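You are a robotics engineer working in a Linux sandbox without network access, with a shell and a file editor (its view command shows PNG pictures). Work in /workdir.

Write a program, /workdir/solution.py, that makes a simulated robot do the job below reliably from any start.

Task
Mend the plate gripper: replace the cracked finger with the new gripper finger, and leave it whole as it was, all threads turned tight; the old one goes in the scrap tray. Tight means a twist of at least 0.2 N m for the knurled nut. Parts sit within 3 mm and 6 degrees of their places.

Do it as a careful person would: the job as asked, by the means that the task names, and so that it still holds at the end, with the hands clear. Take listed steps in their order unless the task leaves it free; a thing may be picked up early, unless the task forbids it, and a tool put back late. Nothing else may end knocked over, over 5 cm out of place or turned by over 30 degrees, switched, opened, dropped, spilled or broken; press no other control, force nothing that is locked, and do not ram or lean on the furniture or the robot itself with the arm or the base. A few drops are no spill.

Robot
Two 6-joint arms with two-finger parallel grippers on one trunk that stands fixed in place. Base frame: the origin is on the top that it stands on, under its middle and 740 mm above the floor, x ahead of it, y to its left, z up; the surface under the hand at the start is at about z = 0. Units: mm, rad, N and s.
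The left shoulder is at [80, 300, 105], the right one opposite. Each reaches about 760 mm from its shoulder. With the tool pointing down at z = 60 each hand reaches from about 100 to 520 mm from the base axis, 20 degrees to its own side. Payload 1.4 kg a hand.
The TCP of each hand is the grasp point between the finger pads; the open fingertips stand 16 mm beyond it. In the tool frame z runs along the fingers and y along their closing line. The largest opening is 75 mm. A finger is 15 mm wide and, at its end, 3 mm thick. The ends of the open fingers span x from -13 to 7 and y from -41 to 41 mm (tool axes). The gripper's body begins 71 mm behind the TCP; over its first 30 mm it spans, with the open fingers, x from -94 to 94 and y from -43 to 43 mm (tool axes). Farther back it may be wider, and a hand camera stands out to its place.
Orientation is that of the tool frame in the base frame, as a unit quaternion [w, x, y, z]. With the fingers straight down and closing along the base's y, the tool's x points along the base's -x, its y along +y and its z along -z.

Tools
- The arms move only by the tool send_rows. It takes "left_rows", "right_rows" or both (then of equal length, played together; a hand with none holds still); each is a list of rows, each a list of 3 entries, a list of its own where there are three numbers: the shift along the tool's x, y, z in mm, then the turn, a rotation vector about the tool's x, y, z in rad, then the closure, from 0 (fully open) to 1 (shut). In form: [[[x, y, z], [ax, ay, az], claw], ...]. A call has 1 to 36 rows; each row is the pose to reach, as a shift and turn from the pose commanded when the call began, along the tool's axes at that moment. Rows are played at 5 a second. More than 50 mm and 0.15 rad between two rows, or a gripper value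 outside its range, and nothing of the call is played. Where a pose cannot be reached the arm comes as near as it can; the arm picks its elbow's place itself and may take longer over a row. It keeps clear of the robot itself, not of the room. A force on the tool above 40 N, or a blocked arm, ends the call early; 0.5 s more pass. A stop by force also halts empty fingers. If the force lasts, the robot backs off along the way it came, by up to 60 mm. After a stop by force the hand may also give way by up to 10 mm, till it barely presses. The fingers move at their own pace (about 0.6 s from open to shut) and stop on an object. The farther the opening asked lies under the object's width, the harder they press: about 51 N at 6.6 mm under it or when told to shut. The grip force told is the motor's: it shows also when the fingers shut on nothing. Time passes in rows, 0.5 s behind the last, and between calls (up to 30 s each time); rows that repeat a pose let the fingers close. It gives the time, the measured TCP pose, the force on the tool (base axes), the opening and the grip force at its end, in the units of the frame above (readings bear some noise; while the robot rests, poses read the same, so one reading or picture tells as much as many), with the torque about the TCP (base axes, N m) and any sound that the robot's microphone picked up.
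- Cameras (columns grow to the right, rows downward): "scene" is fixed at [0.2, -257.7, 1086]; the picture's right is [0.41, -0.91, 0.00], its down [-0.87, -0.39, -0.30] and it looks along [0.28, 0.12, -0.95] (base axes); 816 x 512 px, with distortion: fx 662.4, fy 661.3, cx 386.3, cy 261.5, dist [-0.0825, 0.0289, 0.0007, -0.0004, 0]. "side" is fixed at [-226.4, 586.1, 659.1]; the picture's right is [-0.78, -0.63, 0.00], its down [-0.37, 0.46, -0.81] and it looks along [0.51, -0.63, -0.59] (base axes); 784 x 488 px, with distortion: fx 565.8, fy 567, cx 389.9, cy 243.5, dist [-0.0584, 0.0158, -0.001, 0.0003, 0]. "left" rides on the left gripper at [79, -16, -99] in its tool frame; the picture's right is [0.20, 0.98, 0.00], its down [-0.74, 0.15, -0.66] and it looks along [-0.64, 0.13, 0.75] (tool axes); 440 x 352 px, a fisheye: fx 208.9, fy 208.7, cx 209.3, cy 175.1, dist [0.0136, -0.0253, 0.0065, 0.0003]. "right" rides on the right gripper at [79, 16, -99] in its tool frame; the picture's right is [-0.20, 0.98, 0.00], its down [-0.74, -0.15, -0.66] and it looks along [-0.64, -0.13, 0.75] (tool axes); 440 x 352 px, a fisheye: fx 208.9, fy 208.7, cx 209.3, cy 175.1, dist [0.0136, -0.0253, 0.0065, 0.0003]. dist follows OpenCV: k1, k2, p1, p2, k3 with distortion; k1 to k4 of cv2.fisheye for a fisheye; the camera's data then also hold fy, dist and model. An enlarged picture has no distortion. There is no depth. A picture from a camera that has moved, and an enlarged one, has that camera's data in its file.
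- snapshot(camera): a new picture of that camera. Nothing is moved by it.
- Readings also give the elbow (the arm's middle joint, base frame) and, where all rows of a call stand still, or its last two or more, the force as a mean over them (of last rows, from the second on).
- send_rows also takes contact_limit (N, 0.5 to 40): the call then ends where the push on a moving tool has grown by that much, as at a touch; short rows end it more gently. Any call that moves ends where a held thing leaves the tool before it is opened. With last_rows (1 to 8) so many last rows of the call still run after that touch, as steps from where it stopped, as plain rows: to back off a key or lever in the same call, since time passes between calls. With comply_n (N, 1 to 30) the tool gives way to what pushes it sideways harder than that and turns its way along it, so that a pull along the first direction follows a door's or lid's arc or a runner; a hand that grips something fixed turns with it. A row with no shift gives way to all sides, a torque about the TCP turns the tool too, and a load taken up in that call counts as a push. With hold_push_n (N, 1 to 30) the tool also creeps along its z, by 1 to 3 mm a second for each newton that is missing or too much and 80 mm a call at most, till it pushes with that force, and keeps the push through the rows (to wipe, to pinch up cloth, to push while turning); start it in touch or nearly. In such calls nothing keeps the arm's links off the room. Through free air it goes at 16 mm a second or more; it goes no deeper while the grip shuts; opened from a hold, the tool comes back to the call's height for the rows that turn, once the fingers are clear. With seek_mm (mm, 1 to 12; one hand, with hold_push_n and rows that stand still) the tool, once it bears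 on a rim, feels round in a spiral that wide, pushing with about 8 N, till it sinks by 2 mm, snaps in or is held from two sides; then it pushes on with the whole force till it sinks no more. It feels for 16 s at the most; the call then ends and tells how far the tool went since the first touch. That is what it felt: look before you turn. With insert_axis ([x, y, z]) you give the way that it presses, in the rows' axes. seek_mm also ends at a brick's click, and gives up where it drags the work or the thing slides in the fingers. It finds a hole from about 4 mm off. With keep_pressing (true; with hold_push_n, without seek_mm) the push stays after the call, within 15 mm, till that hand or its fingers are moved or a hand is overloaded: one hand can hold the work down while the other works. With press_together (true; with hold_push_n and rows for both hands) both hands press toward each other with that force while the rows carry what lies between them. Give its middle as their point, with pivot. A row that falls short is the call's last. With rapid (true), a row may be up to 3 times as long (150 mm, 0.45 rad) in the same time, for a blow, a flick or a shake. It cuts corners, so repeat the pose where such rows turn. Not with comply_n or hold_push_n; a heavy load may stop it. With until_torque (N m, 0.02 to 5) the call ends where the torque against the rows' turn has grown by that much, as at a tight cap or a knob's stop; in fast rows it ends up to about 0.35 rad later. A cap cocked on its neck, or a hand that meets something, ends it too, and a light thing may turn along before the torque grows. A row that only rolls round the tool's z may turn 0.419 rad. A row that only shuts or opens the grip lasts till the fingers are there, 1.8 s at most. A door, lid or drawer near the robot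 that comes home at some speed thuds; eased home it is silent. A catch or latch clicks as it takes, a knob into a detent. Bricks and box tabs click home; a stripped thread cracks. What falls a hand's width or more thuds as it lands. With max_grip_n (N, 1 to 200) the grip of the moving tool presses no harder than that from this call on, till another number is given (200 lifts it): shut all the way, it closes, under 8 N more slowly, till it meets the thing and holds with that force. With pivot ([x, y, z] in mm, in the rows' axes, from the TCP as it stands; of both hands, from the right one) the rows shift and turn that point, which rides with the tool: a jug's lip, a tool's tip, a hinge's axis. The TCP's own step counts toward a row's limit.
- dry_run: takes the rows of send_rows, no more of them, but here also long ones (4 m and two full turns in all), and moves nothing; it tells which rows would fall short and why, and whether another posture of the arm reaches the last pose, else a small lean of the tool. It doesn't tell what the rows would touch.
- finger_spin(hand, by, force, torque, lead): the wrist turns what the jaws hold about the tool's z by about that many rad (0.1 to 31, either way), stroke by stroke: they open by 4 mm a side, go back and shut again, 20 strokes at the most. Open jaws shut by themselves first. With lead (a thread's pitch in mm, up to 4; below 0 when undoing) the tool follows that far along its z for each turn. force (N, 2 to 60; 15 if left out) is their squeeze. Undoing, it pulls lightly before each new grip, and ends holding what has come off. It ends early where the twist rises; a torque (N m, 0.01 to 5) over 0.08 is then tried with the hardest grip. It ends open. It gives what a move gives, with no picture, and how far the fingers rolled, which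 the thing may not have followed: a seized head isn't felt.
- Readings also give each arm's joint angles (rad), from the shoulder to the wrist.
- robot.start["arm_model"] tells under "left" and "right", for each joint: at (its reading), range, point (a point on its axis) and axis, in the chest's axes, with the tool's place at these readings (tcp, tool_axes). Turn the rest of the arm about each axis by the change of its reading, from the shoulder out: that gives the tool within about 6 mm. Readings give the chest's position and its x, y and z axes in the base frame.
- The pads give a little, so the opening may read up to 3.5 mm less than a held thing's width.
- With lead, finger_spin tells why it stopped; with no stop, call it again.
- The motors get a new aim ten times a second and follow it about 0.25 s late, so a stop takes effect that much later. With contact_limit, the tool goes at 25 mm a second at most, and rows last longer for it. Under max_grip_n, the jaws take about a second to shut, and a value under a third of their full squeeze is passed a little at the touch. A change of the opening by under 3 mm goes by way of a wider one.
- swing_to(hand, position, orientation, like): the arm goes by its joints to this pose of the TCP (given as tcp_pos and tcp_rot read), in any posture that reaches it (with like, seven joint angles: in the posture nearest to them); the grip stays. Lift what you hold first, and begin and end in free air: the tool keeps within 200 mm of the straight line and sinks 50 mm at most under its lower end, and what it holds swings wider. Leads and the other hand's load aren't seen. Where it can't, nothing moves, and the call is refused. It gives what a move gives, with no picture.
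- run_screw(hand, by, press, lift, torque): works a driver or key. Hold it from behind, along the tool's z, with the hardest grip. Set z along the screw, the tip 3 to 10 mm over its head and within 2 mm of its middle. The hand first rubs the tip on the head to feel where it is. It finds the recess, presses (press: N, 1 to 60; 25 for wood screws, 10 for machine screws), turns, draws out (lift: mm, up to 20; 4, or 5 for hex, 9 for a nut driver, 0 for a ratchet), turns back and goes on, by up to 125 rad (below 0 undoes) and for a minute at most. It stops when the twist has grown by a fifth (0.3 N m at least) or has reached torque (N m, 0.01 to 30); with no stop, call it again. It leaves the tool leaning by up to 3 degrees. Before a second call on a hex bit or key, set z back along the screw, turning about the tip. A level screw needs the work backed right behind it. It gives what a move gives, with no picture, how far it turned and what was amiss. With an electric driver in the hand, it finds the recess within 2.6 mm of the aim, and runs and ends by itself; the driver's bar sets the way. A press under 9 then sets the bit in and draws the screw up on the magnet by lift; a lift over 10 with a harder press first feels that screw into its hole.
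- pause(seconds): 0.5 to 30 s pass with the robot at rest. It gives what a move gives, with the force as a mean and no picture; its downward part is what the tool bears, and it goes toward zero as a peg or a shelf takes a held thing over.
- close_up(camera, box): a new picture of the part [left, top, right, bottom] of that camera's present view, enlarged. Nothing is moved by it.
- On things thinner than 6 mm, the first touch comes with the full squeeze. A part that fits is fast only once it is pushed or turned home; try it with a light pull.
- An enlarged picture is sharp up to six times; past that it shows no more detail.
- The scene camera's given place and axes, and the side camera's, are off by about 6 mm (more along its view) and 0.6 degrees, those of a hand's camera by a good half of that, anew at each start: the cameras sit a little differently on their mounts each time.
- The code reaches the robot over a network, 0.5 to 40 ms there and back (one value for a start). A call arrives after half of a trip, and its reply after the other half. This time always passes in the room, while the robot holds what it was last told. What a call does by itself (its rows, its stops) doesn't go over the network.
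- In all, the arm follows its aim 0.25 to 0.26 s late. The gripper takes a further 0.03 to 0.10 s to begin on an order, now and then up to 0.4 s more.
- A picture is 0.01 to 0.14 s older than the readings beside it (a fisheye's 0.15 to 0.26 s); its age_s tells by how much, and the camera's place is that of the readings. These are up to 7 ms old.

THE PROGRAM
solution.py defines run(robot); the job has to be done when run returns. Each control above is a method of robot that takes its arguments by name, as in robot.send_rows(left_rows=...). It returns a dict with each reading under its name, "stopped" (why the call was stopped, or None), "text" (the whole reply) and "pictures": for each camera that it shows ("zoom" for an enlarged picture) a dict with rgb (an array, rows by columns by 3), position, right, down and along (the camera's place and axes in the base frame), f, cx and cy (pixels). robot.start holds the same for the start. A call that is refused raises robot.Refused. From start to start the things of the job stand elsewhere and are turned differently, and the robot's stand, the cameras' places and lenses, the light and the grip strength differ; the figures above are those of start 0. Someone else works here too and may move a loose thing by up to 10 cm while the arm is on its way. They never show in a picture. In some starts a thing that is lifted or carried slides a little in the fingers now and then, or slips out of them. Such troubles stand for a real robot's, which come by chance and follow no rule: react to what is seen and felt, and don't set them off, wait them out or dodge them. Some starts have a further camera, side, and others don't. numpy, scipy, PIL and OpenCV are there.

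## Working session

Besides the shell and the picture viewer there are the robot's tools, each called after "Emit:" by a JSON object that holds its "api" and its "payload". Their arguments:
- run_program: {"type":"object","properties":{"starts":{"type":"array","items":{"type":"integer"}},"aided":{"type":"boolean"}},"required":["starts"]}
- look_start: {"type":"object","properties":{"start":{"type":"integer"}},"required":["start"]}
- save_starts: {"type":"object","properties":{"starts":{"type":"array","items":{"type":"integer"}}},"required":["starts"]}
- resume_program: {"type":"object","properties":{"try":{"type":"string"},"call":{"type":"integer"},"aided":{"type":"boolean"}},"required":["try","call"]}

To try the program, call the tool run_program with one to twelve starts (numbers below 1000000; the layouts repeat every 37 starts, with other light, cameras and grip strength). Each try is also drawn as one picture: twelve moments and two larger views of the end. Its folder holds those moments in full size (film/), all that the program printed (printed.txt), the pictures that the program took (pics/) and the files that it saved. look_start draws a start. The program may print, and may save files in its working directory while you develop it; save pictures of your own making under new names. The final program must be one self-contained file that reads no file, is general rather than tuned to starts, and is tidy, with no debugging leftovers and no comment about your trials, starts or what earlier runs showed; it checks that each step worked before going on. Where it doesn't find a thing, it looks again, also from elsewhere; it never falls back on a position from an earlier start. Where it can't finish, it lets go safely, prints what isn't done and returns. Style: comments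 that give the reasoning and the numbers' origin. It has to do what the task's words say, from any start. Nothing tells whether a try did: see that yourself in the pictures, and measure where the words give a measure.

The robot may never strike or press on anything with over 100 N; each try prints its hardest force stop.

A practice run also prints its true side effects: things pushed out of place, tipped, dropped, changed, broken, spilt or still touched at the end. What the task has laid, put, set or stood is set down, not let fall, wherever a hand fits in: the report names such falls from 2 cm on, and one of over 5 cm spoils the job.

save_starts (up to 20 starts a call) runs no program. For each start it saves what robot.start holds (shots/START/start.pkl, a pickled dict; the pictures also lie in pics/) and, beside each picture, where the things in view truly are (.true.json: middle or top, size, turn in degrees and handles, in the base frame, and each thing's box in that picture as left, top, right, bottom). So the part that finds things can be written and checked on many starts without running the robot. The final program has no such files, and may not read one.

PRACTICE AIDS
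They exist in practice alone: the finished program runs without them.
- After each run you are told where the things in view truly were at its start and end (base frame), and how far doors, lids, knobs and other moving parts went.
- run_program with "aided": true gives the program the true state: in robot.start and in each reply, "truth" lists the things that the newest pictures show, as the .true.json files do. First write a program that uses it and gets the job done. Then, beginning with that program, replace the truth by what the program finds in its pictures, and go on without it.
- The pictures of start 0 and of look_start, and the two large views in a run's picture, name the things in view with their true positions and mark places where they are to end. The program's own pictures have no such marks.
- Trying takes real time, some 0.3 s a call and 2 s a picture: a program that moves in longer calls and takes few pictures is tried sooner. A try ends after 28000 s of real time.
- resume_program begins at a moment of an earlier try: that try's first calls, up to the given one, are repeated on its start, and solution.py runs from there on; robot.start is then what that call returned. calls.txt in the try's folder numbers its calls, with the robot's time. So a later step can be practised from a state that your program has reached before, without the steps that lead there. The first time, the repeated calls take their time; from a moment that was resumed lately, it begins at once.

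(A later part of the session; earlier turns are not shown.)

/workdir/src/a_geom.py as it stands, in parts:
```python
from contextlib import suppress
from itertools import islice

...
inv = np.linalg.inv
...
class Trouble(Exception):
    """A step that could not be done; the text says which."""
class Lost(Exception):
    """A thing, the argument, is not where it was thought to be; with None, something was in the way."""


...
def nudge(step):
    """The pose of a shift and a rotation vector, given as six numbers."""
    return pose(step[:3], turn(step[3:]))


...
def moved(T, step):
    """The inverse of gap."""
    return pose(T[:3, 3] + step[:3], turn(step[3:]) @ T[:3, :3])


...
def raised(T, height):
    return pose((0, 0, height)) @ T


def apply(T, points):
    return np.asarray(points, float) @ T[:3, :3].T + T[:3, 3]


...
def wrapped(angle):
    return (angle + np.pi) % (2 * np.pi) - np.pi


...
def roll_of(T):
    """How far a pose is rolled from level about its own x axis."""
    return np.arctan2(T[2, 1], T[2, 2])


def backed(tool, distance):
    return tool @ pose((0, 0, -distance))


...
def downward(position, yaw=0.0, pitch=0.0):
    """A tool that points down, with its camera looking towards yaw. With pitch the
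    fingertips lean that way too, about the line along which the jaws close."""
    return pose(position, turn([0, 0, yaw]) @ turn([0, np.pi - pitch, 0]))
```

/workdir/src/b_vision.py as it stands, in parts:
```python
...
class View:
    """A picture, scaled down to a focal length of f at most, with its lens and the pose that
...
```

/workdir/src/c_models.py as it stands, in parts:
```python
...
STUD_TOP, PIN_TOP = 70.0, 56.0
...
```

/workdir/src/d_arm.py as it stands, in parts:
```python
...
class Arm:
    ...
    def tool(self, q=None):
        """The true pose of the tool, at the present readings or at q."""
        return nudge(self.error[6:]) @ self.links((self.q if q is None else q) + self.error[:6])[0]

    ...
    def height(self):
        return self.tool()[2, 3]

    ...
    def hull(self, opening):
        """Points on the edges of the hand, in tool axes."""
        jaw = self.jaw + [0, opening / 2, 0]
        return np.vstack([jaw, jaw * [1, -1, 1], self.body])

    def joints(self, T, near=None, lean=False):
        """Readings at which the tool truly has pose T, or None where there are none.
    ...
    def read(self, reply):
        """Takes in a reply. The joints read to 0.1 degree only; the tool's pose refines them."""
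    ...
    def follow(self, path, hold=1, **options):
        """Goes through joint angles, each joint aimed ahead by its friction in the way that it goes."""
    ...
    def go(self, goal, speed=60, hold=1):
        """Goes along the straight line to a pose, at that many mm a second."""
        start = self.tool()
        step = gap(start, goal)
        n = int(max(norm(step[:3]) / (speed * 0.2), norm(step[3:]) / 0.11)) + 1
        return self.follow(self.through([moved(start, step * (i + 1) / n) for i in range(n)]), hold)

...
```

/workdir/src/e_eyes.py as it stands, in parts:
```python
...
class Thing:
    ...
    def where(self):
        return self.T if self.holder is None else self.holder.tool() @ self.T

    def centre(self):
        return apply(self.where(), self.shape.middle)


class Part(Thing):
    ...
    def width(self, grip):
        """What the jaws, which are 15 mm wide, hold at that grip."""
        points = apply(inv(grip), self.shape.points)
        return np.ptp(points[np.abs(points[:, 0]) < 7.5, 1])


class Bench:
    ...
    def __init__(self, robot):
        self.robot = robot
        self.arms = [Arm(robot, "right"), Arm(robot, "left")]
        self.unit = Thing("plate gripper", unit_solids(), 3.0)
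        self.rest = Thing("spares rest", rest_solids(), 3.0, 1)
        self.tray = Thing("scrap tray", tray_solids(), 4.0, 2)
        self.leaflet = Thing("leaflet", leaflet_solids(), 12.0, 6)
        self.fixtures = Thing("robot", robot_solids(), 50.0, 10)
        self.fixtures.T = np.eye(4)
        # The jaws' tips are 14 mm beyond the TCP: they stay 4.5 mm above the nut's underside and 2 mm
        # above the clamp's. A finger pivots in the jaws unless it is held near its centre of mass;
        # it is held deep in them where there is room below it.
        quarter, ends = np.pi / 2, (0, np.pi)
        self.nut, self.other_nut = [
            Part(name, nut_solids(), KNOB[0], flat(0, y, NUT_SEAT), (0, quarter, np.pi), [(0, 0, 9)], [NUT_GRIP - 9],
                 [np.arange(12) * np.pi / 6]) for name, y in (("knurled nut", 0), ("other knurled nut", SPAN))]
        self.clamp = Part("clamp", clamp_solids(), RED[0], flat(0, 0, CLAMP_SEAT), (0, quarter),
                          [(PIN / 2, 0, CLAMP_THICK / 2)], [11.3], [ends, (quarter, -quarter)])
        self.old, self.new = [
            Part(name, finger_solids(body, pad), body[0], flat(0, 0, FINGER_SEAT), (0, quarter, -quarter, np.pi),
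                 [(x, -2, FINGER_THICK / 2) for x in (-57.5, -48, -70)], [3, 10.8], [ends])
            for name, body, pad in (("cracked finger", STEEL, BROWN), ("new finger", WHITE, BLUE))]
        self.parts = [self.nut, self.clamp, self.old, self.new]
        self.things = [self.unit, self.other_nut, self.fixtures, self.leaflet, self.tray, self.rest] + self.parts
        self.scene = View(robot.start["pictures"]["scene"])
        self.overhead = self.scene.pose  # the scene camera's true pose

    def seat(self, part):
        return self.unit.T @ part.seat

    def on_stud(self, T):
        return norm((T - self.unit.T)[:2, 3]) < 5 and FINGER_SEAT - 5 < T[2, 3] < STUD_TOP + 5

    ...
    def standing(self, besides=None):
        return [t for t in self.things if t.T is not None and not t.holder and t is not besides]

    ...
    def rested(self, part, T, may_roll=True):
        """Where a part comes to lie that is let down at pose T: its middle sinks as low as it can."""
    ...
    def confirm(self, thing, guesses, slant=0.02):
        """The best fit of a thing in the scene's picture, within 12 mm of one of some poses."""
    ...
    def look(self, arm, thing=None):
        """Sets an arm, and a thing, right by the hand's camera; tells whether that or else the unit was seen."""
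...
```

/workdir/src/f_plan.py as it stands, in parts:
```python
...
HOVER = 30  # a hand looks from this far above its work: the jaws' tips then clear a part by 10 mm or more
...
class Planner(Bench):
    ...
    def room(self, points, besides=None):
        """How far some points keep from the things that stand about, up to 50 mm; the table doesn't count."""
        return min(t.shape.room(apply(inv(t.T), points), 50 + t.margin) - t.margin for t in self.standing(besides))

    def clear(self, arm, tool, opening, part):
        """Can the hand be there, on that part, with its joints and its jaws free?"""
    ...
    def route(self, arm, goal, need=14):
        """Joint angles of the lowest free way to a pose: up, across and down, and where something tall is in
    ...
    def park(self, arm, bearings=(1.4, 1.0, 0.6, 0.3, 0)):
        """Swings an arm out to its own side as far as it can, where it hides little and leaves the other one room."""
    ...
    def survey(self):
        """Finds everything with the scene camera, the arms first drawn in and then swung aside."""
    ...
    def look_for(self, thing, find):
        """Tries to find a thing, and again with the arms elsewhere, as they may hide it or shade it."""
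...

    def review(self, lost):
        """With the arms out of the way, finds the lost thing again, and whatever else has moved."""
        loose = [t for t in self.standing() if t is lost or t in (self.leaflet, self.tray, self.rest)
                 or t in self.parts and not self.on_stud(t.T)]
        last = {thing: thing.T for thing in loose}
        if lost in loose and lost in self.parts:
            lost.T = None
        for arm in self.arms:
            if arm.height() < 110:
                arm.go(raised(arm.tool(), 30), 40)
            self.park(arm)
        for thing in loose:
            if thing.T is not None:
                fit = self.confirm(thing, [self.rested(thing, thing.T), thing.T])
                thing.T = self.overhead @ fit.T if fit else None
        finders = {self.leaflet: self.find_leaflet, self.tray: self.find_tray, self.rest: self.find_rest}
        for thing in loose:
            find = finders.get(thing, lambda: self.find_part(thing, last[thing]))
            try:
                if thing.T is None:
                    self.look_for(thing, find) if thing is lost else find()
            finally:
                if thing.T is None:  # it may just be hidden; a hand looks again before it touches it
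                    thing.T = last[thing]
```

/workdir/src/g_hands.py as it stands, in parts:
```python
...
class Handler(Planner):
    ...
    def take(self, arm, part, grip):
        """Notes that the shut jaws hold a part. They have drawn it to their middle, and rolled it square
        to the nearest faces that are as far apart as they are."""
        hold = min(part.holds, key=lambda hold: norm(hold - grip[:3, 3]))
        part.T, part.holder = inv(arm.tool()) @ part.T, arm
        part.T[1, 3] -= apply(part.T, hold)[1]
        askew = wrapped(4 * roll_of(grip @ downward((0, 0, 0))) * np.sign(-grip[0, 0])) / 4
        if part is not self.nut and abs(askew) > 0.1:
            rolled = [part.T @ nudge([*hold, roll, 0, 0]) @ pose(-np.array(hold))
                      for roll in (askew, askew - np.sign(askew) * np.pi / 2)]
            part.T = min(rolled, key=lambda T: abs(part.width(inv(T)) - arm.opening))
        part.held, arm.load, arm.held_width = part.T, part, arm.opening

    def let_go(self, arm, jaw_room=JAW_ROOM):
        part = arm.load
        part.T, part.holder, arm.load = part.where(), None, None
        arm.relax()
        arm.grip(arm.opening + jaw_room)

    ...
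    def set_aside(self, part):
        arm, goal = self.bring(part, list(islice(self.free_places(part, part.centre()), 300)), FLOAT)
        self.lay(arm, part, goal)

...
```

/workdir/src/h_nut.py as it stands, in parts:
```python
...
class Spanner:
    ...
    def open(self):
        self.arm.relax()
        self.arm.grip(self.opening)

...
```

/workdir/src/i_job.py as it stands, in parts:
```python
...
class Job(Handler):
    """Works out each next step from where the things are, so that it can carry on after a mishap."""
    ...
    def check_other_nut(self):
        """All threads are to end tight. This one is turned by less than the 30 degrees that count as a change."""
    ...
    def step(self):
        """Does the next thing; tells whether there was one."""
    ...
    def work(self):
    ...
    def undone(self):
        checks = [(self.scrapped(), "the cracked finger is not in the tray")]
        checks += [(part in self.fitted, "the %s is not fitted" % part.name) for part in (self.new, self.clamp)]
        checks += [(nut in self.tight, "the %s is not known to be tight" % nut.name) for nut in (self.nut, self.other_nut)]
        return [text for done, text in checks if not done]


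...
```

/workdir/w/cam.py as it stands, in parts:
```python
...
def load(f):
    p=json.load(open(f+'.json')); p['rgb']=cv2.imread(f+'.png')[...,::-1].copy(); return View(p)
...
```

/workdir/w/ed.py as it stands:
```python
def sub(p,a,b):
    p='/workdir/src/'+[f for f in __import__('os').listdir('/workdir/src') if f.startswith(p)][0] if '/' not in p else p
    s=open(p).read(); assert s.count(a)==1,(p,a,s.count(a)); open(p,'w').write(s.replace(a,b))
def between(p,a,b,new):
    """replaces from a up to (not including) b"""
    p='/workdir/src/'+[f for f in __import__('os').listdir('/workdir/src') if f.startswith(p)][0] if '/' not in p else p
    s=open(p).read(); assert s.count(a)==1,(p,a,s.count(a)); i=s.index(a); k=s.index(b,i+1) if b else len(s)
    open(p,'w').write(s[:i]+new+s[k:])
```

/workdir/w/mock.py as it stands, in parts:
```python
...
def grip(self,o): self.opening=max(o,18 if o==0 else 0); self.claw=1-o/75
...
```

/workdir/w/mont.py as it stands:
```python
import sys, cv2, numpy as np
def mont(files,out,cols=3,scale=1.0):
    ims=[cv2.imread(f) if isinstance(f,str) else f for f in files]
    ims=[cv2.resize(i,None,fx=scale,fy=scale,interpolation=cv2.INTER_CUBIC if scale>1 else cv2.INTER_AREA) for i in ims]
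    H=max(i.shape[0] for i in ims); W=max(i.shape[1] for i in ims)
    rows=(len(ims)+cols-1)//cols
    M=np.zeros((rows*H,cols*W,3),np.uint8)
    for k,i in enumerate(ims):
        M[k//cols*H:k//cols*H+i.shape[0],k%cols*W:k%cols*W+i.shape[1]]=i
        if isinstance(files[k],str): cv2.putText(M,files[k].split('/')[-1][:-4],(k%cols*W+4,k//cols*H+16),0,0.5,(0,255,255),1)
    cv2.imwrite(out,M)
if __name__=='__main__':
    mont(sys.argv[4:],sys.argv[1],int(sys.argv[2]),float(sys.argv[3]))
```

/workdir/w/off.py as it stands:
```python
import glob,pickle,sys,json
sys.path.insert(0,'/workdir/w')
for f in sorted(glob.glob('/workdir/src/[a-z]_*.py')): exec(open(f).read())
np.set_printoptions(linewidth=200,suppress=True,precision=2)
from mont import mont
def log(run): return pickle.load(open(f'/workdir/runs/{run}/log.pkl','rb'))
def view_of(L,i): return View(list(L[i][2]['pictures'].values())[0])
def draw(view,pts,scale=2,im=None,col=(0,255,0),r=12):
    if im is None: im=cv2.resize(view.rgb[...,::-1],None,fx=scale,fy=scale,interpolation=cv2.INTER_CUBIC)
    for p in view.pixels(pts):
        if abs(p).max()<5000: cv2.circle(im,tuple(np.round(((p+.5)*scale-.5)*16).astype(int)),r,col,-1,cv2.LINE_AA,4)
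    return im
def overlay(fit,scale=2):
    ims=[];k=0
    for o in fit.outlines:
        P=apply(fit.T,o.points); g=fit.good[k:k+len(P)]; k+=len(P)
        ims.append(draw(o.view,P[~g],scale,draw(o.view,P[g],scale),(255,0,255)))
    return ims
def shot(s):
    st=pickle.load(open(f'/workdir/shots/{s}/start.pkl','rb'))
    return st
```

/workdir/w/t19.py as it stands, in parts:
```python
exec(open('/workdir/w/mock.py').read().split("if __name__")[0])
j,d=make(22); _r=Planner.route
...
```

```bash
cd /workdir; cat src/h_*.py src/i_*.py; cat w/devhook.py w/trace.py w/mock.py w/build.sh
```

```text
# ---------------------------------------------------------------- turning a nut

PITCH = 1.0      # of the thread
THREAD = 6.2     # how far above its seat the nut comes free
FIRMNESS = 0.65  # once it is seated, its twist grows by up to that many N m a rad


class Spanner:
    """A hand at work on a nut. It turns it in strokes about the stud, between the yaws low and high.
    The TCP lies off the wrist's axis, so all joints take part, and the camera keeps them centred."""

    def __init__(self, handler, nut):
        self.handler, self.nut, self.seat = handler, nut, handler.seat(nut)
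        self.width = nut.width(downward((0, 0, NUT_GRIP)))
        self.opening = self.width + JAW_ROOM
        arms = sorted(handler.arms, key=lambda arm: arm.distance(self.seat[:3, 3]))
        strokes = [(arm,) + self.widest_stroke(arm) for arm in arms]
        self.arm, self.low, self.high = max(strokes, key=lambda stroke: round(stroke[2] - stroke[1]))
        if self.high - self.low < 0.8:
            raise Trouble("no hand can turn the %s" % nut.name)
        self.strokes = int(2 * np.pi * (THREAD + 3) / PITCH / (self.high - self.low - 0.15))  # with three turns to spare

    def at(self, yaw, above=0.0):
        """The tool's pose on the nut, or so far above that."""
        return self.seat @ downward((0, 0, NUT_GRIP + self.nut.unscrewed + above), yaw)

    def widest_stroke(self, arm):
        runs = [[]]
        for yaw in arm.bearing(self.seat[:3, 3]) - heading(self.seat) + np.arange(-2, 2, 0.1):
            tools = [self.seat @ downward((0, 0, NUT_GRIP + height), yaw) for height in (0, 12)]
            if all(self.handler.clear(arm, tool, self.opening, self.nut) for tool in tools):
                runs[-1].append(yaw)
            else:
                runs.append([])
        run = max(runs, key=len) or [0]
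        return run[0], run[-1]

    def yaw(self):
        middle = (self.low + self.high) / 2
        return middle + wrapped(heading(inv(self.seat) @ self.arm.tool()) - np.pi - middle)

    def approach(self, *yaws):
        """Looks from above at each of the yaws, as the arm's errors differ there, and goes down at the last."""
        self.handler.use(self.arm)
        self.arm.grip(self.opening)
        for yaw in yaws:
            self.handler.travel(self.arm, self.at(yaw, HOVER - 5))
            if not (self.handler.look(self.arm) or self.handler.look(self.arm)):
                raise Trouble("the %s hand's camera has lost the plate gripper" % self.arm.side)
        self.handler.expect(self.arm, self.nut)
        self.arm.go(self.at(yaws[-1]), 40)
        self.handler.look(self.arm)

    def swing(self, end, above=0.0, pace=0.125):
        """Turns the hand to a yaw, by pace a row; gives how far it came."""
        start = self.yaw()
        yaws = np.linspace(start, end, int(abs(end - start) / pace) + 2)[1:]
        self.arm.follow(self.arm.through([self.at(yaw, above) for yaw in yaws]), rapid=pace > ROW[1])
        return self.yaw() - start

    def check_grip(self):
        if abs(self.arm.opening - self.width) > PAD_GIVE:  # the jaws have missed the nut or slipped off it
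            self.leave()
            raise Lost(None)

    def close(self):
        self.arm.grip(0)
        self.check_grip()

    def turn_nut(self, end, above, pace=0.125):
        turned = self.swing(end, above, pace)
        self.nut.unscrewed = np.clip(self.nut.unscrewed + PITCH * turned / (2 * np.pi), 0, THREAD)
        self.nut.T = raised(self.seat, self.nut.unscrewed)
        self.check_grip()

    def open(self):
        self.arm.relax()
        self.arm.grip(self.opening)

    def return_to(self, yaw, count):
        """Lets go and swings back for the next stroke, higher, since a fast hand strays and the clamp
        is close below. Every fourth time the camera checks the centring."""
        self.open()
        self.swing(yaw, 6, pace=0.3)
        if count % 4 == 3:
            self.handler.look(self.arm)
        self.arm.go(self.at(yaw), 40)

    def leave(self):
        self.open()
        self.arm.go(self.at(self.yaw(), HOVER))

    def undo(self):
        """Turns the nut off its thread, and ends holding it above the stud."""
        arm, nut = self.arm, self.nut
        self.approach(self.high, self.low)
        for count in range(self.strokes):
            self.close()
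            before = arm.height()
            grip = downward((0, 0, before - NUT_SEAT - nut.unscrewed), self.low)

            def rises(yaw, pull):
                """Aimed that much too high, the hand pulls lightly. On its thread the nut gives by under 1.5 mm."""
                self.turn_nut(yaw, pull, pace=0.2)
                return arm.height() - before > 0.7 * pull

            # Once it is free it may jam if it is turned on, so near the thread's end it is tried first.
            if nut.unscrewed > THREAD - 0.6 and rises(self.low, 9) or rises(self.high, 4) and rises(self.high, 9):
                nut.T, nut.unscrewed = arm.tool() @ inv(grip), THREAD
                return self.handler.take(arm, nut, grip)
            self.return_to(self.low, count)
        raise Trouble("the nut doesn't come off")

    def tighten(self, twist, most):
        """One stroke of at most so many rad, till the nut resists with that twist; gives the twist that it came to.
        The twist is read at rest, between steps too short to pass 0.6 N m, where the jaws slip off."""
        # The open hand turns a little first, so that the joints' friction shows as it will in the stroke.
        self.swing(self.high - 0.15)
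        friction, end = self.arm.torque, max(self.yaw() - most, self.low)
        self.close()
        felt = twist
        for _ in range(15):
            slack = 2 * np.pi * max(self.nut.unscrewed / PITCH - 1, 0)  # it can't seat before the last turn
            give = 0.1 * max(felt, 0)  # of the wrist
            goal = self.yaw() - slack - 0.06 - (twist - felt) / FIRMNESS
            self.turn_nut(max(goal, end) - give, -4 if slack else 0)  # pressing lightly, so that the thread takes
            felt = friction - self.arm.torque
            if felt >= twist or goal <= end:
                break
        return felt

    def do_up(self, twist):
        """Turns the nut on till it resists with that twist, and does so again at a new grip."""
        self.approach(self.low, self.high)
        felt = 0.0
        for count in range(self.strokes + 2):
            before, felt = felt, self.tighten(twist, np.inf)
            if min(before, felt) >= twist:
                return True
            self.return_to(self.high, count)
        return False


# ---------------------------------------------------------------- the job

TIGHT = 0.2  # N m, from the task


class Job(Handler):
    """Works out each next step from where the things are, so that it can carry on after a mishap."""

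    def __init__(self, robot):
        super().__init__(robot)
        self.fitted = []  # the parts that were put on, and seen to sit right
        self.tight = []   # the nuts whose twist was measured
        self.tried_other = False

    def scrapped(self):
        if self.tray.T is None or self.old.T is None or self.old.holder:
            return False
        corners = apply(inv(self.tray.T) @ self.old.T, self.old.shape.corners)
        return (np.abs(corners) < [95, 55, 32]).all()

    def undo_nut(self):
        spanner = Spanner(self, self.nut)
        spanner.undo()
        spanner.arm.go(raised(spanner.arm.tool(), self.lift_off(self.nut.where()) + 3), 30)
        self.look(spanner.arm, self.nut)

    def scrap(self):
        places = [flat(0, 0, TRAY_FLOOR, yaw + aside) @ self.old.stance() for aside in (0, 0.25, -0.25) for yaw in (0, np.pi)]
        arm, goal = self.bring(self.old, [self.tray.T @ place for place in places], FLOAT)
        place = inv(self.tray.T) @ goal
        self.travel(arm, raised(goal @ inv(self.old.T), 50))
        self.expect(arm, self.tray)
        self.lay(arm, self.old, self.tray.T @ place)

    def put_on(self, part):
        if part.stance() is not part.stances[0]:
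            return self.right(part)
        yaws = np.arange(12) * np.pi / 6 if part is self.nut else [0]
        arm, seat = self.bring(part, [self.seat(part) @ flat(0, 0, 0, yaw) for yaw in yaws], 0)
        if not self.insert(arm, part, seat):
            return self.set_aside(part)  # to take it afresh
        self.let_go(arm)
        part.T = raised(seat, THREAD * (part is self.nut))
        arm.go(raised(arm.tool(), HOVER))
        self.expect(arm, part)
        if self.seated(part, THREAD * (part is self.nut)):
            self.fitted.append(part)

    def do_up_nut(self):
        spanner = Spanner(self, self.nut)
        tight = spanner.do_up(TIGHT + 0.18)  # the joints' friction varies by 0.1 N m
        spanner.leave()
        self.expect(spanner.arm, self.nut)
        if tight and self.seated(self.nut):
            self.tight.append(self.nut)
        else:  # it has jammed or hasn't taken, and comes off again
            self.fitted.remove(self.nut)

    def check_other_nut(self):
        """All threads are to end tight. This one is turned by less than the 30 degrees that count as a change."""
        spanner = Spanner(self, self.other_nut)
        spanner.approach(spanner.high)
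        self.tried_other = True
        if spanner.tighten(TIGHT + 0.15, 0.4) > TIGHT:
            self.tight.append(self.other_nut)
        spanner.leave()

    def step(self):
        """Does the next thing; tells whether there was one."""
        in_the_way = [part for part in (self.nut, self.clamp) if not self.on_table(part)]
        to_fit = [part for part in (self.new, self.clamp, self.nut) if part not in self.fitted]
        if self.nut in to_fit and not self.nut.holder and self.on_stud(self.nut.T):
            self.undo_nut()
        elif not self.scrapped():
            self.set_aside(in_the_way[0]) if in_the_way else self.scrap()
        elif to_fit:
            self.put_on(to_fit[0])
        elif self.nut not in self.tight:
            self.do_up_nut()
        elif not self.tried_other:
            self.check_other_nut()
        else:
            return False
        return True

    def work(self):
        self.survey()
        for _ in range(30):  # the job has nine steps; the rest is for mishaps
            try:
                if not self.step():
                    return
            except Lost as lost:
                self.review(lost.args[0])
                self.fitted = [part for part in self.fitted if self.on_stud(part.T)]
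        raise Trouble("too much went wrong")

    def stand_down(self):
        """Sets down what is still held, and takes the hands out of the way."""
        for arm in self.arms:
            if arm.load:
                self.set_aside(arm.load)
            self.park(arm)

    def undone(self):
        checks = [(self.scrapped(), "the cracked finger is not in the tray")]
        checks += [(part in self.fitted, "the %s is not fitted" % part.name) for part in (self.new, self.clamp)]
        checks += [(nut in self.tight, "the %s is not known to be tight" % nut.name) for nut in (self.nut, self.other_nut)]
        return [text for done, text in checks if not done]


def run(robot):
    job = Job(robot)
    for stage in (job.work, job.stand_down):
        try:
            stage()
        except (Trouble, Lost, robot.Refused) as trouble:
            print("Stopped:", trouble)
    print("Not done: " + "; ".join(job.undone()) if job.undone() else "The plate gripper is mended.")

# ======== dev hooks (not part of the final program)
import pickle as _pk, time as _time, traceback as _tb, sys as _sys
np.set_printoptions(linewidth=200,suppress=True,precision=2)
_N=[0]; _LOG=[]; _QUIET=[False]; _TRUE={}; _B=[None]
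def _overlay(fit,scale=1.5):
    ims=[];k=0
    for o in fit.outlines:
        im=cv2.resize(o.view.rgb[...,::-1],None,fx=scale,fy=scale,interpolation=cv2.INTER_CUBIC)
        for p,g in zip(o.view.pixels(apply(fit.T,o.points)),fit.good[k:k+len(o.points)]):
            cv2.circle(im,tuple(np.round(((p+.5)*scale-.5)*16).astype(int)),14,(0,255,0) if g else (255,0,255),-1,cv2.LINE_AA,4)
        k+=len(o.points); ims.append(im)
    return ims[0]
def _show(fit,prior):
    _N[0]+=1
    if fit is None: print('   fit none'); return
    f=_sys._getframe(2); th=f.f_locals.get('thing'); d=twist(inv(prior)@fit.T) if prior is not None else np.zeros(6)
    print(f'   fit{_N[0]:03d} [{len(_LOG)-1}] {f.f_code.co_name} {th.name if th else ""} {fit.share:.2f}/{fit.count} d',d[:3].round(1),np.degrees(d[3:]).round(1))
    if fit.outlines and fit.count: cv2.imwrite(f'fit{_N[0]:03d}.jpg',_overlay(fit))
_fit0=Fit.__init__
def _fit(self,views,shape,T,prior,*a,**k):
    _fit0(self,views,shape,T,prior,*a,**k)
    if not _QUIET[0]: _show(self,prior)
Fit.__init__=_fit
_best0=best_fit
def best_fit(view,shape,guesses,*a,**k):
    _QUIET[0]=True
    try: fit=_best0(view,shape,guesses,*a,**k)
    finally: _QUIET[0]=False
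    _show(fit,guesses[len(guesses)//2] if len(guesses)<16 else None); return fit
def last(): return _LOG[-1][2]
def tr(name):
    b=_B[0]; out=[]
    for t in _TRUE.get('all',[]):
        if name in t['name'] and 'centre' in t: out.append((t['centre'],t['yaw'],t.get('tilt')))
    return out
def dump(b,name):
    rb=b.robot; b.robot=None
    for a in b.arms: a.robot=None
    st=dict(arms=[{k:v for k,v in a.__dict__.items() if k not in('lens','load')} for a in b.arms],things=[(t.T,None if t.holder is None else t.holder.side) for t in b.things],start=rb.start,overhead=b.overhead,
            extra={k:v for k,v in b.__dict__.items() if isinstance(v,(np.ndarray,float,int,tuple))})
    _pk.dump(st,open(name,'wb'))
    b.robot=rb
    for a in b.arms: a.robot=rb
    print('dumped',name,'at call',len(_LOG)-1+_B[1] if len(_B)>1 else len(_LOG)-1,'t',rb.clock)
def restore(robot,name,cls):
    d=_pk.load(open(name,'rb')); robot.start=d['start']; b=cls(robot); b.__dict__.update(d['extra'])
    for a,s in zip(b.arms,d['arms']): a.__dict__.update(s); a.robot=robot
    for t,(T,h) in zip(b.things,d['things']):
        t.T=T; t.holder=None if h is None else [a for a in b.arms if a.side==h][0]
        if h: t.holder.load=t
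    return b
_init0=Bench.__init__
def _init(self,robot): _init0(self,robot); _B[0]=self
Bench.__init__=_init
_CAL=[]; _learn0=Arm.learn; _follow0=Arm.follow
def _learn(self,tool,noise):
    _CAL.append(('see',self.side,self.q.copy(),tool,noise,self.opening,None if self.load is None else self.load.name)); _learn0(self,tool,noise)
def _follow(self,path,*a,**k):
    try: return _follow0(self,path,*a,**k)
    finally: _CAL.append(('go',self.side,np.array(path),self.q.copy(),self.aim.copy()))
Arm.learn=_learn; Arm.follow=_follow
class _Rec:
    def __init__(s,robot): s._r=robot; s.start=robot.start; s.Refused=robot.Refused; _LOG.append(('start',{},robot.start)); s.clock=0; _TRUE['all']=robot.start.get('truth',[])
    def __getattr__(s,n):
        def call(**k):
            try: r=getattr(s._r,n)(**k)
            except s.Refused as e:
                print('   REFUSED',n,e); _LOG.append((n,k,('refused',str(e)))); raise
            _LOG.append((n,k,r)); s.clock=r.get('clock',s.clock)
            if s.clock>1500: print('DEV TIME CAP'); raise SystemExit
            if r.get('truth'): _TRUE['all']=r['truth']
            if n=='close_up' or n=='snapshot': r['_arms']=[(a.tool(),a.eye,a.opening) for a in _B[0].arms]; r['_things']=[(t.name,None if t.T is None else t.where()) for t in _B[0].things]
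            if n not in('snapshot','close_up','dry_run'):
                extra=[l[:200] for l in r['text'].split('\n') if not l.startswith(('clock','left_','right_','chest','left joints','right joints'))]
                if extra or r['stopped']: print(f'   [{len(_LOG)-1}]','tq' if 'torque grew' in (r['stopped'] or '') else (n,s.clock,extra))
            return r
        return call
_run0=run
def run(robot):
    t=_time.process_time(); so=_sys.stdout; _sys.stdout=open('trace.txt','w')
    try: _run0(_Rec(robot))
    except SystemExit: pass
    except BaseException: print(_tb.format_exc()[-900:])
    finally:
        _sys.stdout.close(); _sys.stdout=so; print(open('trace.txt').read().strip().split('\n')[-1][:90]); _sys.stdout=open('trace.txt','a')
        print('t',_B[0].robot.clock)
        _pk.dump(_CAL,open('cal.pkl','wb'))
        print('calls',len(_LOG)-1,'cpu %.0f'%(_time.process_time()-t))
        _pk.dump([(n,k,({a:b for a,b in r.items() if a!='pictures' or n!='send_rows'} if isinstance(r,dict) else r)) for n,k,r in _LOG],open('log.pkl','wb'))
        _sys.stdout.close(); _sys.stdout=so

# ======== dev trace
def _truth_pose(part):
    nm={'knurled nut':'knurled nut','other knurled nut':'knurled nut','clamp':'finger clamp','cracked finger':'cracked finger','new finger':'gripper finger'}.get(part.name,part.name)
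    c=part.centre() if part.T is not None else np.array([250,0,0]); L=[t for t in _TRUE.get('all',[]) if t['name']==nm and 'centre' in t]
    if not L: return None
    t=min(L,key=lambda t:norm(np.array(t['centre'])-c)); return t['centre'],t['yaw'],t.get('tilt')
def _wrap(cls,name,after=None):
    f=getattr(cls,name)
    def g(self,*a,**k):
        d=' '.join(x.name if isinstance(x,Thing) else x.side if isinstance(x,Arm) else '%.2f'%x if isinstance(x,(int,float)) else '' for x in a)
        if not after: print(f'> {name} {d} t={_B[0].robot.clock}')
        try: r=f(self,*a,**k)
        except (Lost,Trouble) as e:
            if not hasattr(e,'shown'): e.shown=1; print('!!',type(e).__name__,getattr(e.args[0],'name',e.args[0]),'in',name,_tb.extract_tb(e.__traceback__)[-1].name,'t',_B[0].robot.clock)
            raise
        if after: print(f'  {name} {d}:',after(self,r,*a))
        return r
    setattr(cls,name,g)
for _n in 'survey undo_nut set_aside scrap put_on do_up_nut check_other_nut review pick lay insert stand_down'.split(): _wrap(Job,_n)
_wrap(Job,'plan',lambda s,r,*a:(r[0].side,'final' if r[3] else 'relay',r[2][:3,3].round(),round(np.degrees(heading(r[2]))),'grip',twist(r[1]).round(1)))
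_wrap(Job,'lower',lambda s,r,arm,part,seat,*a:(r,'t',s.robot.clock,twist(inv(seat)@part.where()).round(2),_truth_pose(part)))
_wrap(Job,'seated',lambda s,r,part,*a:(r,twist(inv(s.seat(part))@part.where()).round(2),_truth_pose(part)))
_wrap(Job,'find_part',lambda s,r,part,*a:(r,r and (part.centre().round(),np.degrees(twist(part.T)[3:]).round()),_truth_pose(part)))
_wrap(Spanner,'widest_stroke',lambda s,r,*a:np.round(r,1))
_sw0=Spanner.swing
def _sw(s,end,*a,**k):
    z=s.arm.height(); r=_sw0(s,end,*a,**k)
    if s.arm.claw>0.9: print('    swing to %.2f: yaw %.2f h %.1f dz %.1f M %.2f w %.1f'%(end,s.yaw(),s.nut.unscrewed,s.arm.height()-z,s.arm.torque,s.arm.opening))
    return r
Spanner.swing=_sw
_wrap(Spanner,'tighten',lambda s,r,*a:'%.2f h%.1f'%(r,s.nut.unscrewed))
_wrap(Job,'undone',lambda s,r:([a.error[6:].round(3) for a in s.arms],s.unit.T[:3,3].round(1),round(np.degrees(heading(s.unit.T)),1)))
# kinematic mock: planning only
exec(open('/workdir/w/off.py').read())
import time
def truths(s):
    d={}
    for c in ('scene','side','left','right'):
        try: L=json.load(open(f'/workdir/shots/{s}/pics/000_{c}.true.json'))['things']
        except FileNotFoundError: continue
        for x in L:
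            if 'centre' not in x: continue
            T=flat(*x['centre'][:2],0,np.radians(x['yaw']+90)); n=x['name']
            if n=='gripper finger':
                if x['centre'][2]>30: continue
                n='new finger'; T=T@flat(61.5,0,17)
            if n=='cracked finger': n='plate gripper'; T=T@flat(61,0,0)
            d[n]=T
    return d
LOG=[]
def follow(self,path,hold=1,**o):
    self.q=np.array(path[-1]); self.way=np.zeros(6)
def grip(self,o): self.opening=max(o,18 if o==0 else 0); self.claw=1-o/75
Arm.follow=follow; Arm.grip=grip; Arm.relax=lambda s:None; Arm.settle=lambda *a:None
Bench.look=lambda s,a,t=None:True; Bench.calibrate_eye=lambda s,a:True; Bench.picture=lambda s,c:None
Handler.close_on=lambda s,a,p,g:setattr(a,'opening',p.width(g))
SP=[None]; _i=Spanner.__init__
def _init(s,h,n): _i(s,h,n); SP[0]=s; LOG.append('%s:%s%.1f'%(n.name[:3],s.arm.side[0],s.high-s.low))
Spanner.__init__=_init
def _t(s,t,m): s.swing(s.low); s.nut.unscrewed=0; s.nut.T=s.seat; return t+.01
Spanner.tighten=_t
def undo(s):
    s.approach(s.high,s.low); s.nut.unscrewed=6.2; s.arm.opening=25.8; s.swing(s.high,9); g=downward((0,0,NUT_GRIP),s.low); s.nut.T=s.arm.tool()@inv(g); s.handler.take(s.arm,s.nut,g)
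Spanner.undo=undo
_p=Planner.plan
def plan(s,part,*a):
    r=_p(s,part,*a); g=r[1]; LOG.append('%s>%s%s%s%s'%(part.name[:3],r[0].side[0],'' if r[3] else '(relay)','' if tilt(g)<.05 else 'p%.1f'%tilt(g),'s' if 'fin' in part.name and g[2,3]>12 else '')); return r
Planner.plan=plan
def make(s,shift=None):
    class R: start=shot(s)
    j=Job(R()); d=truths(s)
    def setter(*ts):
        def f():
            for t in ts: t.T=d.get(t.name)
            return True
        return f
    j.find_unit=setter(j.unit); j.find_leaflet=setter(j.leaflet); j.find_tray=setter(j.tray); j.find_spare=setter(j.rest,j.new)
    return j,d
if __name__=='__main__':
  for s in map(int,sys.argv[1:]):
    LOG.clear(); j,d=make(s); t=time.time(); e='ok'
    try: j.work(); j.stand_down()
    except Trouble as x: e='TROUBLE '+str(x)
    except Exception as x: e='EXC '+repr(x)
    print(s,e,'%.0fs'%(time.time()-t),[round(a.bearing(a.tool()[:3,3]),1).item() for a in j.arms],' '.join(LOG),'' if len(d)>=7 else sorted(d),flush=True)
#!/bin/bash
# usage: w/build.sh extra.py...  -> solution.py = src/*.py + extras
cd /workdir; cat src/[a-z]_*.py "$@" > solution.py; python3 -c "import ast;ast.parse(open('solution.py').read())"
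```

```bash
cd /workdir; cat w/ed.py w/off.py w/sm.py; ls runs | tail -12; cat runs/034_start3/printed.txt | tail -5; ls runs/034_start3 | head -30
```

```text
def sub(p,a,b):
    p='/workdir/src/'+[f for f in __import__('os').listdir('/workdir/src') if f.startswith(p)][0] if '/' not in p else p
    s=open(p).read(); assert s.count(a)==1,(p,a,s.count(a)); open(p,'w').write(s.replace(a,b))
def between(p,a,b,new):
    """replaces from a up to (not including) b"""
    p='/workdir/src/'+[f for f in __import__('os').listdir('/workdir/src') if f.startswith(p)][0] if '/' not in p else p
    s=open(p).read(); assert s.count(a)==1,(p,a,s.count(a)); i=s.index(a); k=s.index(b,i+1) if b else len(s)
    open(p,'w').write(s[:i]+new+s[k:])
import glob,pickle,sys,json
sys.path.insert(0,'/workdir/w')
for f in sorted(glob.glob('/workdir/src/[a-z]_*.py')): exec(open(f).read())
np.set_printoptions(linewidth=200,suppress=True,precision=2)
from mont import mont
def log(run): return pickle.load(open(f'/workdir/runs/{run}/log.pkl','rb'))
def view_of(L,i): return View(list(L[i][2]['pictures'].values())[0])
def draw(view,pts,scale=2,im=None,col=(0,255,0),r=12):
    if im is None: im=cv2.resize(view.rgb[...,::-1],None,fx=scale,fy=scale,interpolation=cv2.INTER_CUBIC)
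    for p in view.pixels(pts):
        if abs(p).max()<5000: cv2.circle(im,tuple(np.round(((p+.5)*scale-.5)*16).astype(int)),r,col,-1,cv2.LINE_AA,4)
    return im
def overlay(fit,scale=2):
    ims=[];k=0
    for o in fit.outlines:
        P=apply(fit.T,o.points); g=fit.good[k:k+len(P)]; k+=len(P)
        ims.append(draw(o.view,P[~g],scale,draw(o.view,P[g],scale),(255,0,255)))
    return ims
def shot(s):
    st=pickle.load(open(f'/workdir/shots/{s}/start.pkl','rb'))
    return st
import sys,re,glob
# compact summary of runs
for d in sys.argv[1:]:
    for d in sorted(glob.glob('/workdir/runs/'+d+('*' if 'start' not in d else ''))):
        print('=====',d.split('/')[-1]); out=[]; line=''
        for l in open(d+'/trace.txt' if __import__('os').path.exists(d+'/trace.txt') else d+'/printed.txt'):
            l=l.rstrip().replace('array','').replace('np.','').replace('knurled ','')
            m=re.match(r'\s+fit(\d+) \[\d+\] (\w+) (.*?) ?(\d\.\d\d)/(\d+)',l)
            if m:
                if m[2] in('locate','measure','calibrate_eye') and float(m[4])<{'locate':.55,'measure':.58,'calibrate_eye':.85}[m[2]]: line+=' {%s %s%s %s}'%(m[1],m[2][:3],m[3][:5],m[4])
                continue
            if re.match(r'> (pick|lay|insert)|  widest|    swing',l): continue
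            if l.startswith('> '):
                if line: print(line)
                line=l[2:]; continue
            m=re.match(r"  plan .*?\('(\w+)', '(\w+)'",l)
            if m: line+=' '+m[1][0]+('' if m[2]=='final' else '(relay)'); continue
            m=re.match(r"  (lower|seated) .*?: \((\w+),.*?\(\[(.*?)\]\)",l)
            if m: line+=' %s%s[%s]'%(m[1][:2],'' if m[2].startswith('True') else '!FALSE',' '.join('%.1f'%float(x) for x in m[3].split(',')[:3])); continue
            m=re.match(r"  tighten .*?: (.*)",l)
            if m: line+=' T'+m[1]; continue
            if l.endswith('] tq'): continue
            line+=' | '+re.sub(r"\('send_rows', |stopped in |; the commanded pose.*|the held thing ",'',re.sub(r'\s+',' ',l))[:170]
        print(line)
032_start35
033_start0
034_start1
034_start2
034_start21
034_start22
034_start24
034_start28
034_start3
034_start36
034_start4
034_start6
Not done: the other knurled nut is not known to be tight
cal.pkl
calls.txt
film
film.png
fit001.jpg
fit002.jpg
fit003.jpg
fit004.jpg
fit005.jpg
fit006.jpg
fit007.jpg
fit008.jpg
fit009.jpg
fit010.jpg
fit011.jpg
fit012.jpg
fit013.jpg
fit014.jpg
fit015.jpg
fit016.jpg
fit017.jpg
fit018.jpg
fit019.jpg
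fit020.jpg
fit021.jpg
fit022.jpg
fit023.jpg
fit024.jpg
fit025.jpg
fit026.jpg
```

```bash
cd /workdir; cp -r src w/src_bak3; cat > /tmp/e1.py <<'EOF'
exec(open('/workdir/w/ed.py').read())
sub('g_','''        askew = wrapped(4 * roll_of(grip @ downward((0, 0, 0))) * np.sign(-grip[0, 0])) / 4
        if part is not self.nut and abs(askew) > 0.1:
''','''        askew = wrapped(4 * np.arctan2(grip[2, 1], grip[1, 1])) / 4
        if part is not self.nut and abs(grip[0, 1]) < 0.5 and abs(askew) > 0.1:
''')
between('f_','    def review(self, lost):',None,'''    def review(self):
        """With the arms out of the way, finds the missing things again, and whatever else has moved."""
        last = {thing: thing.T for thing in self.things}
        for thing in self.missing & set(self.standing()):
            thing.T = self.rested(thing, thing.T)
        for arm in self.arms:
            if arm.height() < 110:
                arm.go(raised(arm.tool(), 30), 40)
            self.park(arm)
        finders = {self.leaflet: self.find_leaflet, self.tray: self.find_tray, self.rest: self.find_rest}
        finders.update({part: partial(self.find_part, part, last[part]) for part in self.parts})
        for thing in filter(finders.get, self.standing()):
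            if thing in self.missing:
                self.look_for(thing, finders[thing])
                self.missing.remove(thing)
            elif not self.on_stud(thing.T):
                fit = self.confirm(thing, [self.rested(thing, thing.T), thing.T])
                if fit:
                    thing.T = self.overhead @ fit.T
                else:  # it may just be hidden; a hand looks again before it touches it
                    finders[thing]()
        self.missing.clear()
''')
sub('a_','from itertools import islice','from functools import partial\nfrom itertools import islice')
sub('e_','''        self.scene = View(robot.start["pictures"]["scene"])
''','''        self.missing = set()  # the things that were not where they were thought to be
        self.scene = View(robot.start["pictures"]["scene"])
''')
sub('i_','''        self.tried_other = False

''','''        self.tried_other = self.inspected = False

''')
sub('i_','''            self.check_other_nut()
        else:
''','''            self.check_other_nut()
        elif not self.inspected:
            self.review()
            self.inspected = True
        else:
''')
between('i_','    def work(self):','    def undone(self):','''    def work(self):
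        self.survey()
        troubles, mishap = [], False
        for _ in range(40):  # the job has ten steps; the rest is for mishaps
            try:
                if mishap:
                    self.review()
                    self.fitted = [part for part in self.fitted if self.on_stud(part.T)]
                mishap = False
                if not self.step():
                    return
            except Lost as lost:
                self.missing.update(lost.args)
                mishap = True
            except Trouble as trouble:  # it may come of a thing that isn't where it was thought to be
                troubles, mishap = troubles + [trouble], True
                if len(troubles) > 3:
                    raise
        raise Trouble("too much went wrong")

    def stand_down(self):
        """Sets down what is still held, else just where it is, and takes the hands out of the way."""
        for arm in self.arms:
            with suppress(Trouble, Lost):
                if arm.load:
                    self.set_aside(arm.load)
            if arm.load:
                arm.go(self.rested(arm.load, arm.load.where()) @ inv(arm.load.T), 30)
                self.let_go(arm)
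                arm.go(backed(arm.tool(), HOVER))
            self.park(arm)

''')
sub('a_','''"""A thing, the argument, is not where it was thought to be; with None, something was in the way."""''','''"""The things given are not where they were thought to be; with none, the whole bench needs a look."""''')
EOF
python3 /tmp/e1.py; sed -i 's/raise Lost(None)/raise Lost()/' src/*.py; grep -n "Lost" src/*.py
python3 - <<'EOF'
exec(open('/workdir/w/ed.py').read())
sub('/workdir/w/trace.py',"getattr(e.args[0],'name',e.args[0])","[getattr(x,'name',x) for x in e.args]")
sub('/workdir/w/trace.py',"review pick lay insert stand_down","review pick lay insert tip_over turn_over stand_down")
sub('/workdir/w/mock.py',"Handler.close_on=lambda s,a,p,g:setattr(a,'opening',p.width(g))","Planner.review=lambda s:None")
EOF
w/build.sh; (time (seq 0 36 | grep -vx 7 | xargs -P 2 -n 3 python3 w/mock.py)) 2>&1 | sort -n
```

```text
src/a_geom.py:19:class Lost(Exception):
src/d_arm.py:168:            raise Lost(thing)
src/f_plan.py:120:            raise Lost()
src/g_hands.py:10:            raise Lost(thing)
src/g_hands.py:46:            raise Lost(part)
src/g_hands.py:51:            raise Lost(part)
src/g_hands.py:117:                    raise Lost()
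src/h_nut.py:66:            raise Lost()
src/i_job.py:102:            except Lost as lost:
src/i_job.py:114:            with suppress(Trouble, Lost):
src/i_job.py:135:        except (Trouble, Lost, robot.Refused) as trouble:

0 ok 12s [-1.4, 1.4] knu:r3.8 knu>r cla>r cra>l new>r cla>r knu>r knu:r3.8 oth:l2.7 
real	3m42.364s
sys	0m1.102s
user	6m58.757s
1 ok 10s [-1.4, 1.4] knu:r3.9 knu>r cla>r cra>rp0.3 new>r cla>r knu>r knu:r3.9 oth:r3.8 
2 ok 11s [-1.4, 1.4] knu:r3.8 knu>r cla>r cra>l new>r cla>r knu>r knu:r3.8 oth:l2.8 
3 ok 19s [-1.4, -0.0] knu:l3.0 knu>l cla>l cra>lp0.3 new>lp0.5 cla>l knu>l knu:l3.0 oth:l2.7 
4 ok 10s [-1.4, 1.4] knu:r3.9 knu>r cla>r cra>r new>r cla>r knu>r knu:r3.9 oth:r3.8 
5 ok 12s [-1.4, 1.4] knu:r3.8 knu>r cla>r cra>l new>r cla>r knu>r knu:r3.8 oth:l2.7 
6 ok 10s [-1.4, 1.4] knu:r3.9 knu>r cla>r cra>lp0.3 new>r cla>r knu>r knu:r3.9 oth:r3.8 
8 ok 11s [-1.4, 1.4] knu:r3.9 knu>r cla>r cra>rp0.3 new>r cla>r knu>r knu:r3.9 oth:r3.8 
9 ok 10s [-1.4, 1.4] knu:r3.9 knu>r cla>r cra>rp0.3 new>r cla>r knu>r knu:r3.9 oth:r3.8 
10 ok 11s [-1.4, 1.4] knu:r3.9 knu>r cla>r cra>lp0.3 new>r cla>r knu>r knu:r3.9 oth:r3.8 
11 ok 12s [-1.4, 1.4] knu:r3.8 knu>r cla>r cra>l new>r cla>r knu>r knu:r3.8 oth:l2.7 
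12 ok 10s [-1.4, 1.4] knu:r3.9 knu>r cla>r cra>r new>r cla>r knu>r knu:r3.9 oth:r3.8 
13 ok 11s [-1.4, 1.4] knu:r3.8 knu>r cla>r cra>l new>r cla>r knu>r knu:r3.8 oth:l2.8 
14 ok 10s [-1.4, 1.4] knu:r3.9 knu>r cla>r cra>rp0.3 new>r cla>r knu>r knu:r3.9 oth:r3.8 
15 ok 11s [-1.4, 1.4] knu:r3.8 knu>r cla>r cra>l new>r cla>r knu>r knu:r3.8 oth:l2.8 
16 ok 12s [-1.4, 1.4] knu:r3.9 knu>r cla>r cra>l new>r cla>r knu>r knu:r3.9 oth:l2.6 
17 ok 11s [-1.4, 1.4] knu:r3.9 knu>r cla>r cra>lp0.3 new>r cla>r knu>r knu:r3.9 oth:r3.8 
18 ok 9s [-1.4, 1.4] knu:r3.9 knu>r cla>r cra>rp0.3 new>r cla>r knu>r knu:r3.9 oth:r3.8 
19 ok 12s [-1.4, 1.4] knu:r3.8 knu>r cla>r cra>l new>r cla>r knu>r knu:r3.8 oth:l2.7 
20 ok 10s [-1.4, 1.4] knu:r3.9 knu>r cla>r cra>lp0.3 new>r cla>r knu>r knu:r3.9 oth:r3.8 
21 ok 10s [-1.4, 1.4] knu:r3.9 knu>r cla>r cra>rp0.3 new>r cla>r knu>r knu:r3.9 oth:r3.9 
22 ok 12s [-1.4, 1.4] knu:r3.9 knu>r cla>r cra>l new>r cla>r knu>r knu:r3.9 oth:r3.8 
23 ok 12s [-1.4, 1.4] knu:r3.9 knu>r cla>r cra>l new>r cla>r knu>r knu:r3.9 oth:l2.6 
24 ok 12s [-1.4, 1.4] knu:r3.9 knu>r cla>r cra>l new>r cla>r knu>r knu:r3.9 oth:l2.6 
25 ok 10s [-1.4, 1.4] knu:r3.9 knu>r cla>r cra>r new>r cla>r knu>r knu:r3.9 oth:r3.8 
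26 ok 10s [-1.4, 1.4] knu:r3.9 knu>r cla>r cra>lp0.3 new>r cla>r knu>r knu:r3.9 oth:r3.8 
27 ok 10s [-1.4, 1.4] knu:r3.8 knu>r cla>r cra>l new>r cla>r knu>r knu:r3.8 oth:l2.8 
28 ok 14s [-1.4, 1.4] knu:r3.8 knu>r cla>l cra>l new>l cla>l knu>l knu:r3.8 oth:l2.7 
29 ok 10s [-1.4, 1.4] knu:r3.9 knu>r cla>r cra>lp0.3 new>r cla>r knu>r knu:r3.9 oth:r3.8 
30 ok 11s [-1.4, 1.4] knu:r3.8 knu>r cla>r cra>l new>r cla>r knu>r knu:r3.8 oth:l2.7 
31 ok 11s [-1.4, 1.4] knu:r3.8 knu>r cla>r cra>l new>r cla>r knu>r knu:r3.8 oth:l2.8 
32 ok 12s [-1.4, 1.4] knu:r3.8 knu>r cla>r cra>l new>r cla>r knu>r knu:r3.8 oth:l2.7 
33 ok 12s [-1.4, 1.4] knu:r3.8 knu>r cla>r cra>l new>r cla>r knu>r knu:r3.8 oth:l2.7 
34 ok 13s [-1.4, 1.4] knu:r3.9 knu>r cla>r cra>l new>r cla>r knu>r knu:r3.9 oth:l2.6 
35 ok 13s [-1.4, 1.4] knu:r3.8 knu>r cla>r cra>l new>r cla>r knu>r knu:r3.8 oth:l2.7 
36 ok 10s [-1.4, 1.4] knu:r3.9 knu>r cla>r cra>l new>r cla>r knu>r knu:r3.9 oth:r3.8 
```

```bash
cd /workdir; python3 - <<'EOF'
exec(open('/workdir/w/ed.py').read())
sub('f_','''        for thing in self.missing & set(self.standing()):
            thing.T = self.rested(thing, thing.T)
''','''        for part in self.parts:
            if part in self.missing:
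                part.T = self.rested(part, part.T)
''')
sub('/workdir/w/devhook.py',"s.clock>1500","s.clock>globals().get('CAP',1500)")
EOF
ls w/x*.py | tail -3
cat > w/x30.py <<'EOF'

# drop experiment: let go of the new finger on its way, and see how the recovery does
CAP=1700
class Drop(Job):
    def insert(self,arm,part,seat):
        if part is not self.new: return Job.insert(self,arm,part,seat)
        goal=raised(seat,STUD_TOP+14-seat[2,3])@inv(part.T)
        c=self.route(arm,goal) or self.route(arm,goal,3)
        path=[q for a,b in zip([arm.q]+c,c) for q in arm.between(a,b,24)]
        n=max(1,int(len(path)*RNG.uniform(0.05,0.6)))
        arm.follow(path[:n])
        for _ in range(6):
            T=raised(arm.tool(),RNG.uniform(0,25))@nudge([0,0,0,RNG.choice([-1,1])*RNG.uniform(0.3,0.75),0,0])
            pts=apply(T,arm.hull(40))
            if arm.joints(T,arm.q) is not None and min(self.room(pts),pts[:,2].min())>10:
                arm.go(T); break
        print('DROP from',part.centre().round(),'roll',round(np.degrees(roll_of(part.where()))),'t',self.robot.clock)
        arm.grip(arm.opening+25); arm.grip(0)
        print('still held?',arm.opening); return False
    def work(self):
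        for _ in range(4):
            try: return Job.work(self)
            except Trouble as e: print('GAVE UP',e); return
def run(robot):
    global RNG
    RNG=np.random.default_rng(int(abs(robot.start['left_tcp_pos'][0]*1000+robot.start['right_tcp_pos'][2]*10))%100000)
    job=Drop(robot); job.work()
EOF
w/build.sh w/x30.py w/devhook.py w/trace.py
```

```text
w/x8.py
w/x9.py
w/xlib.py
```

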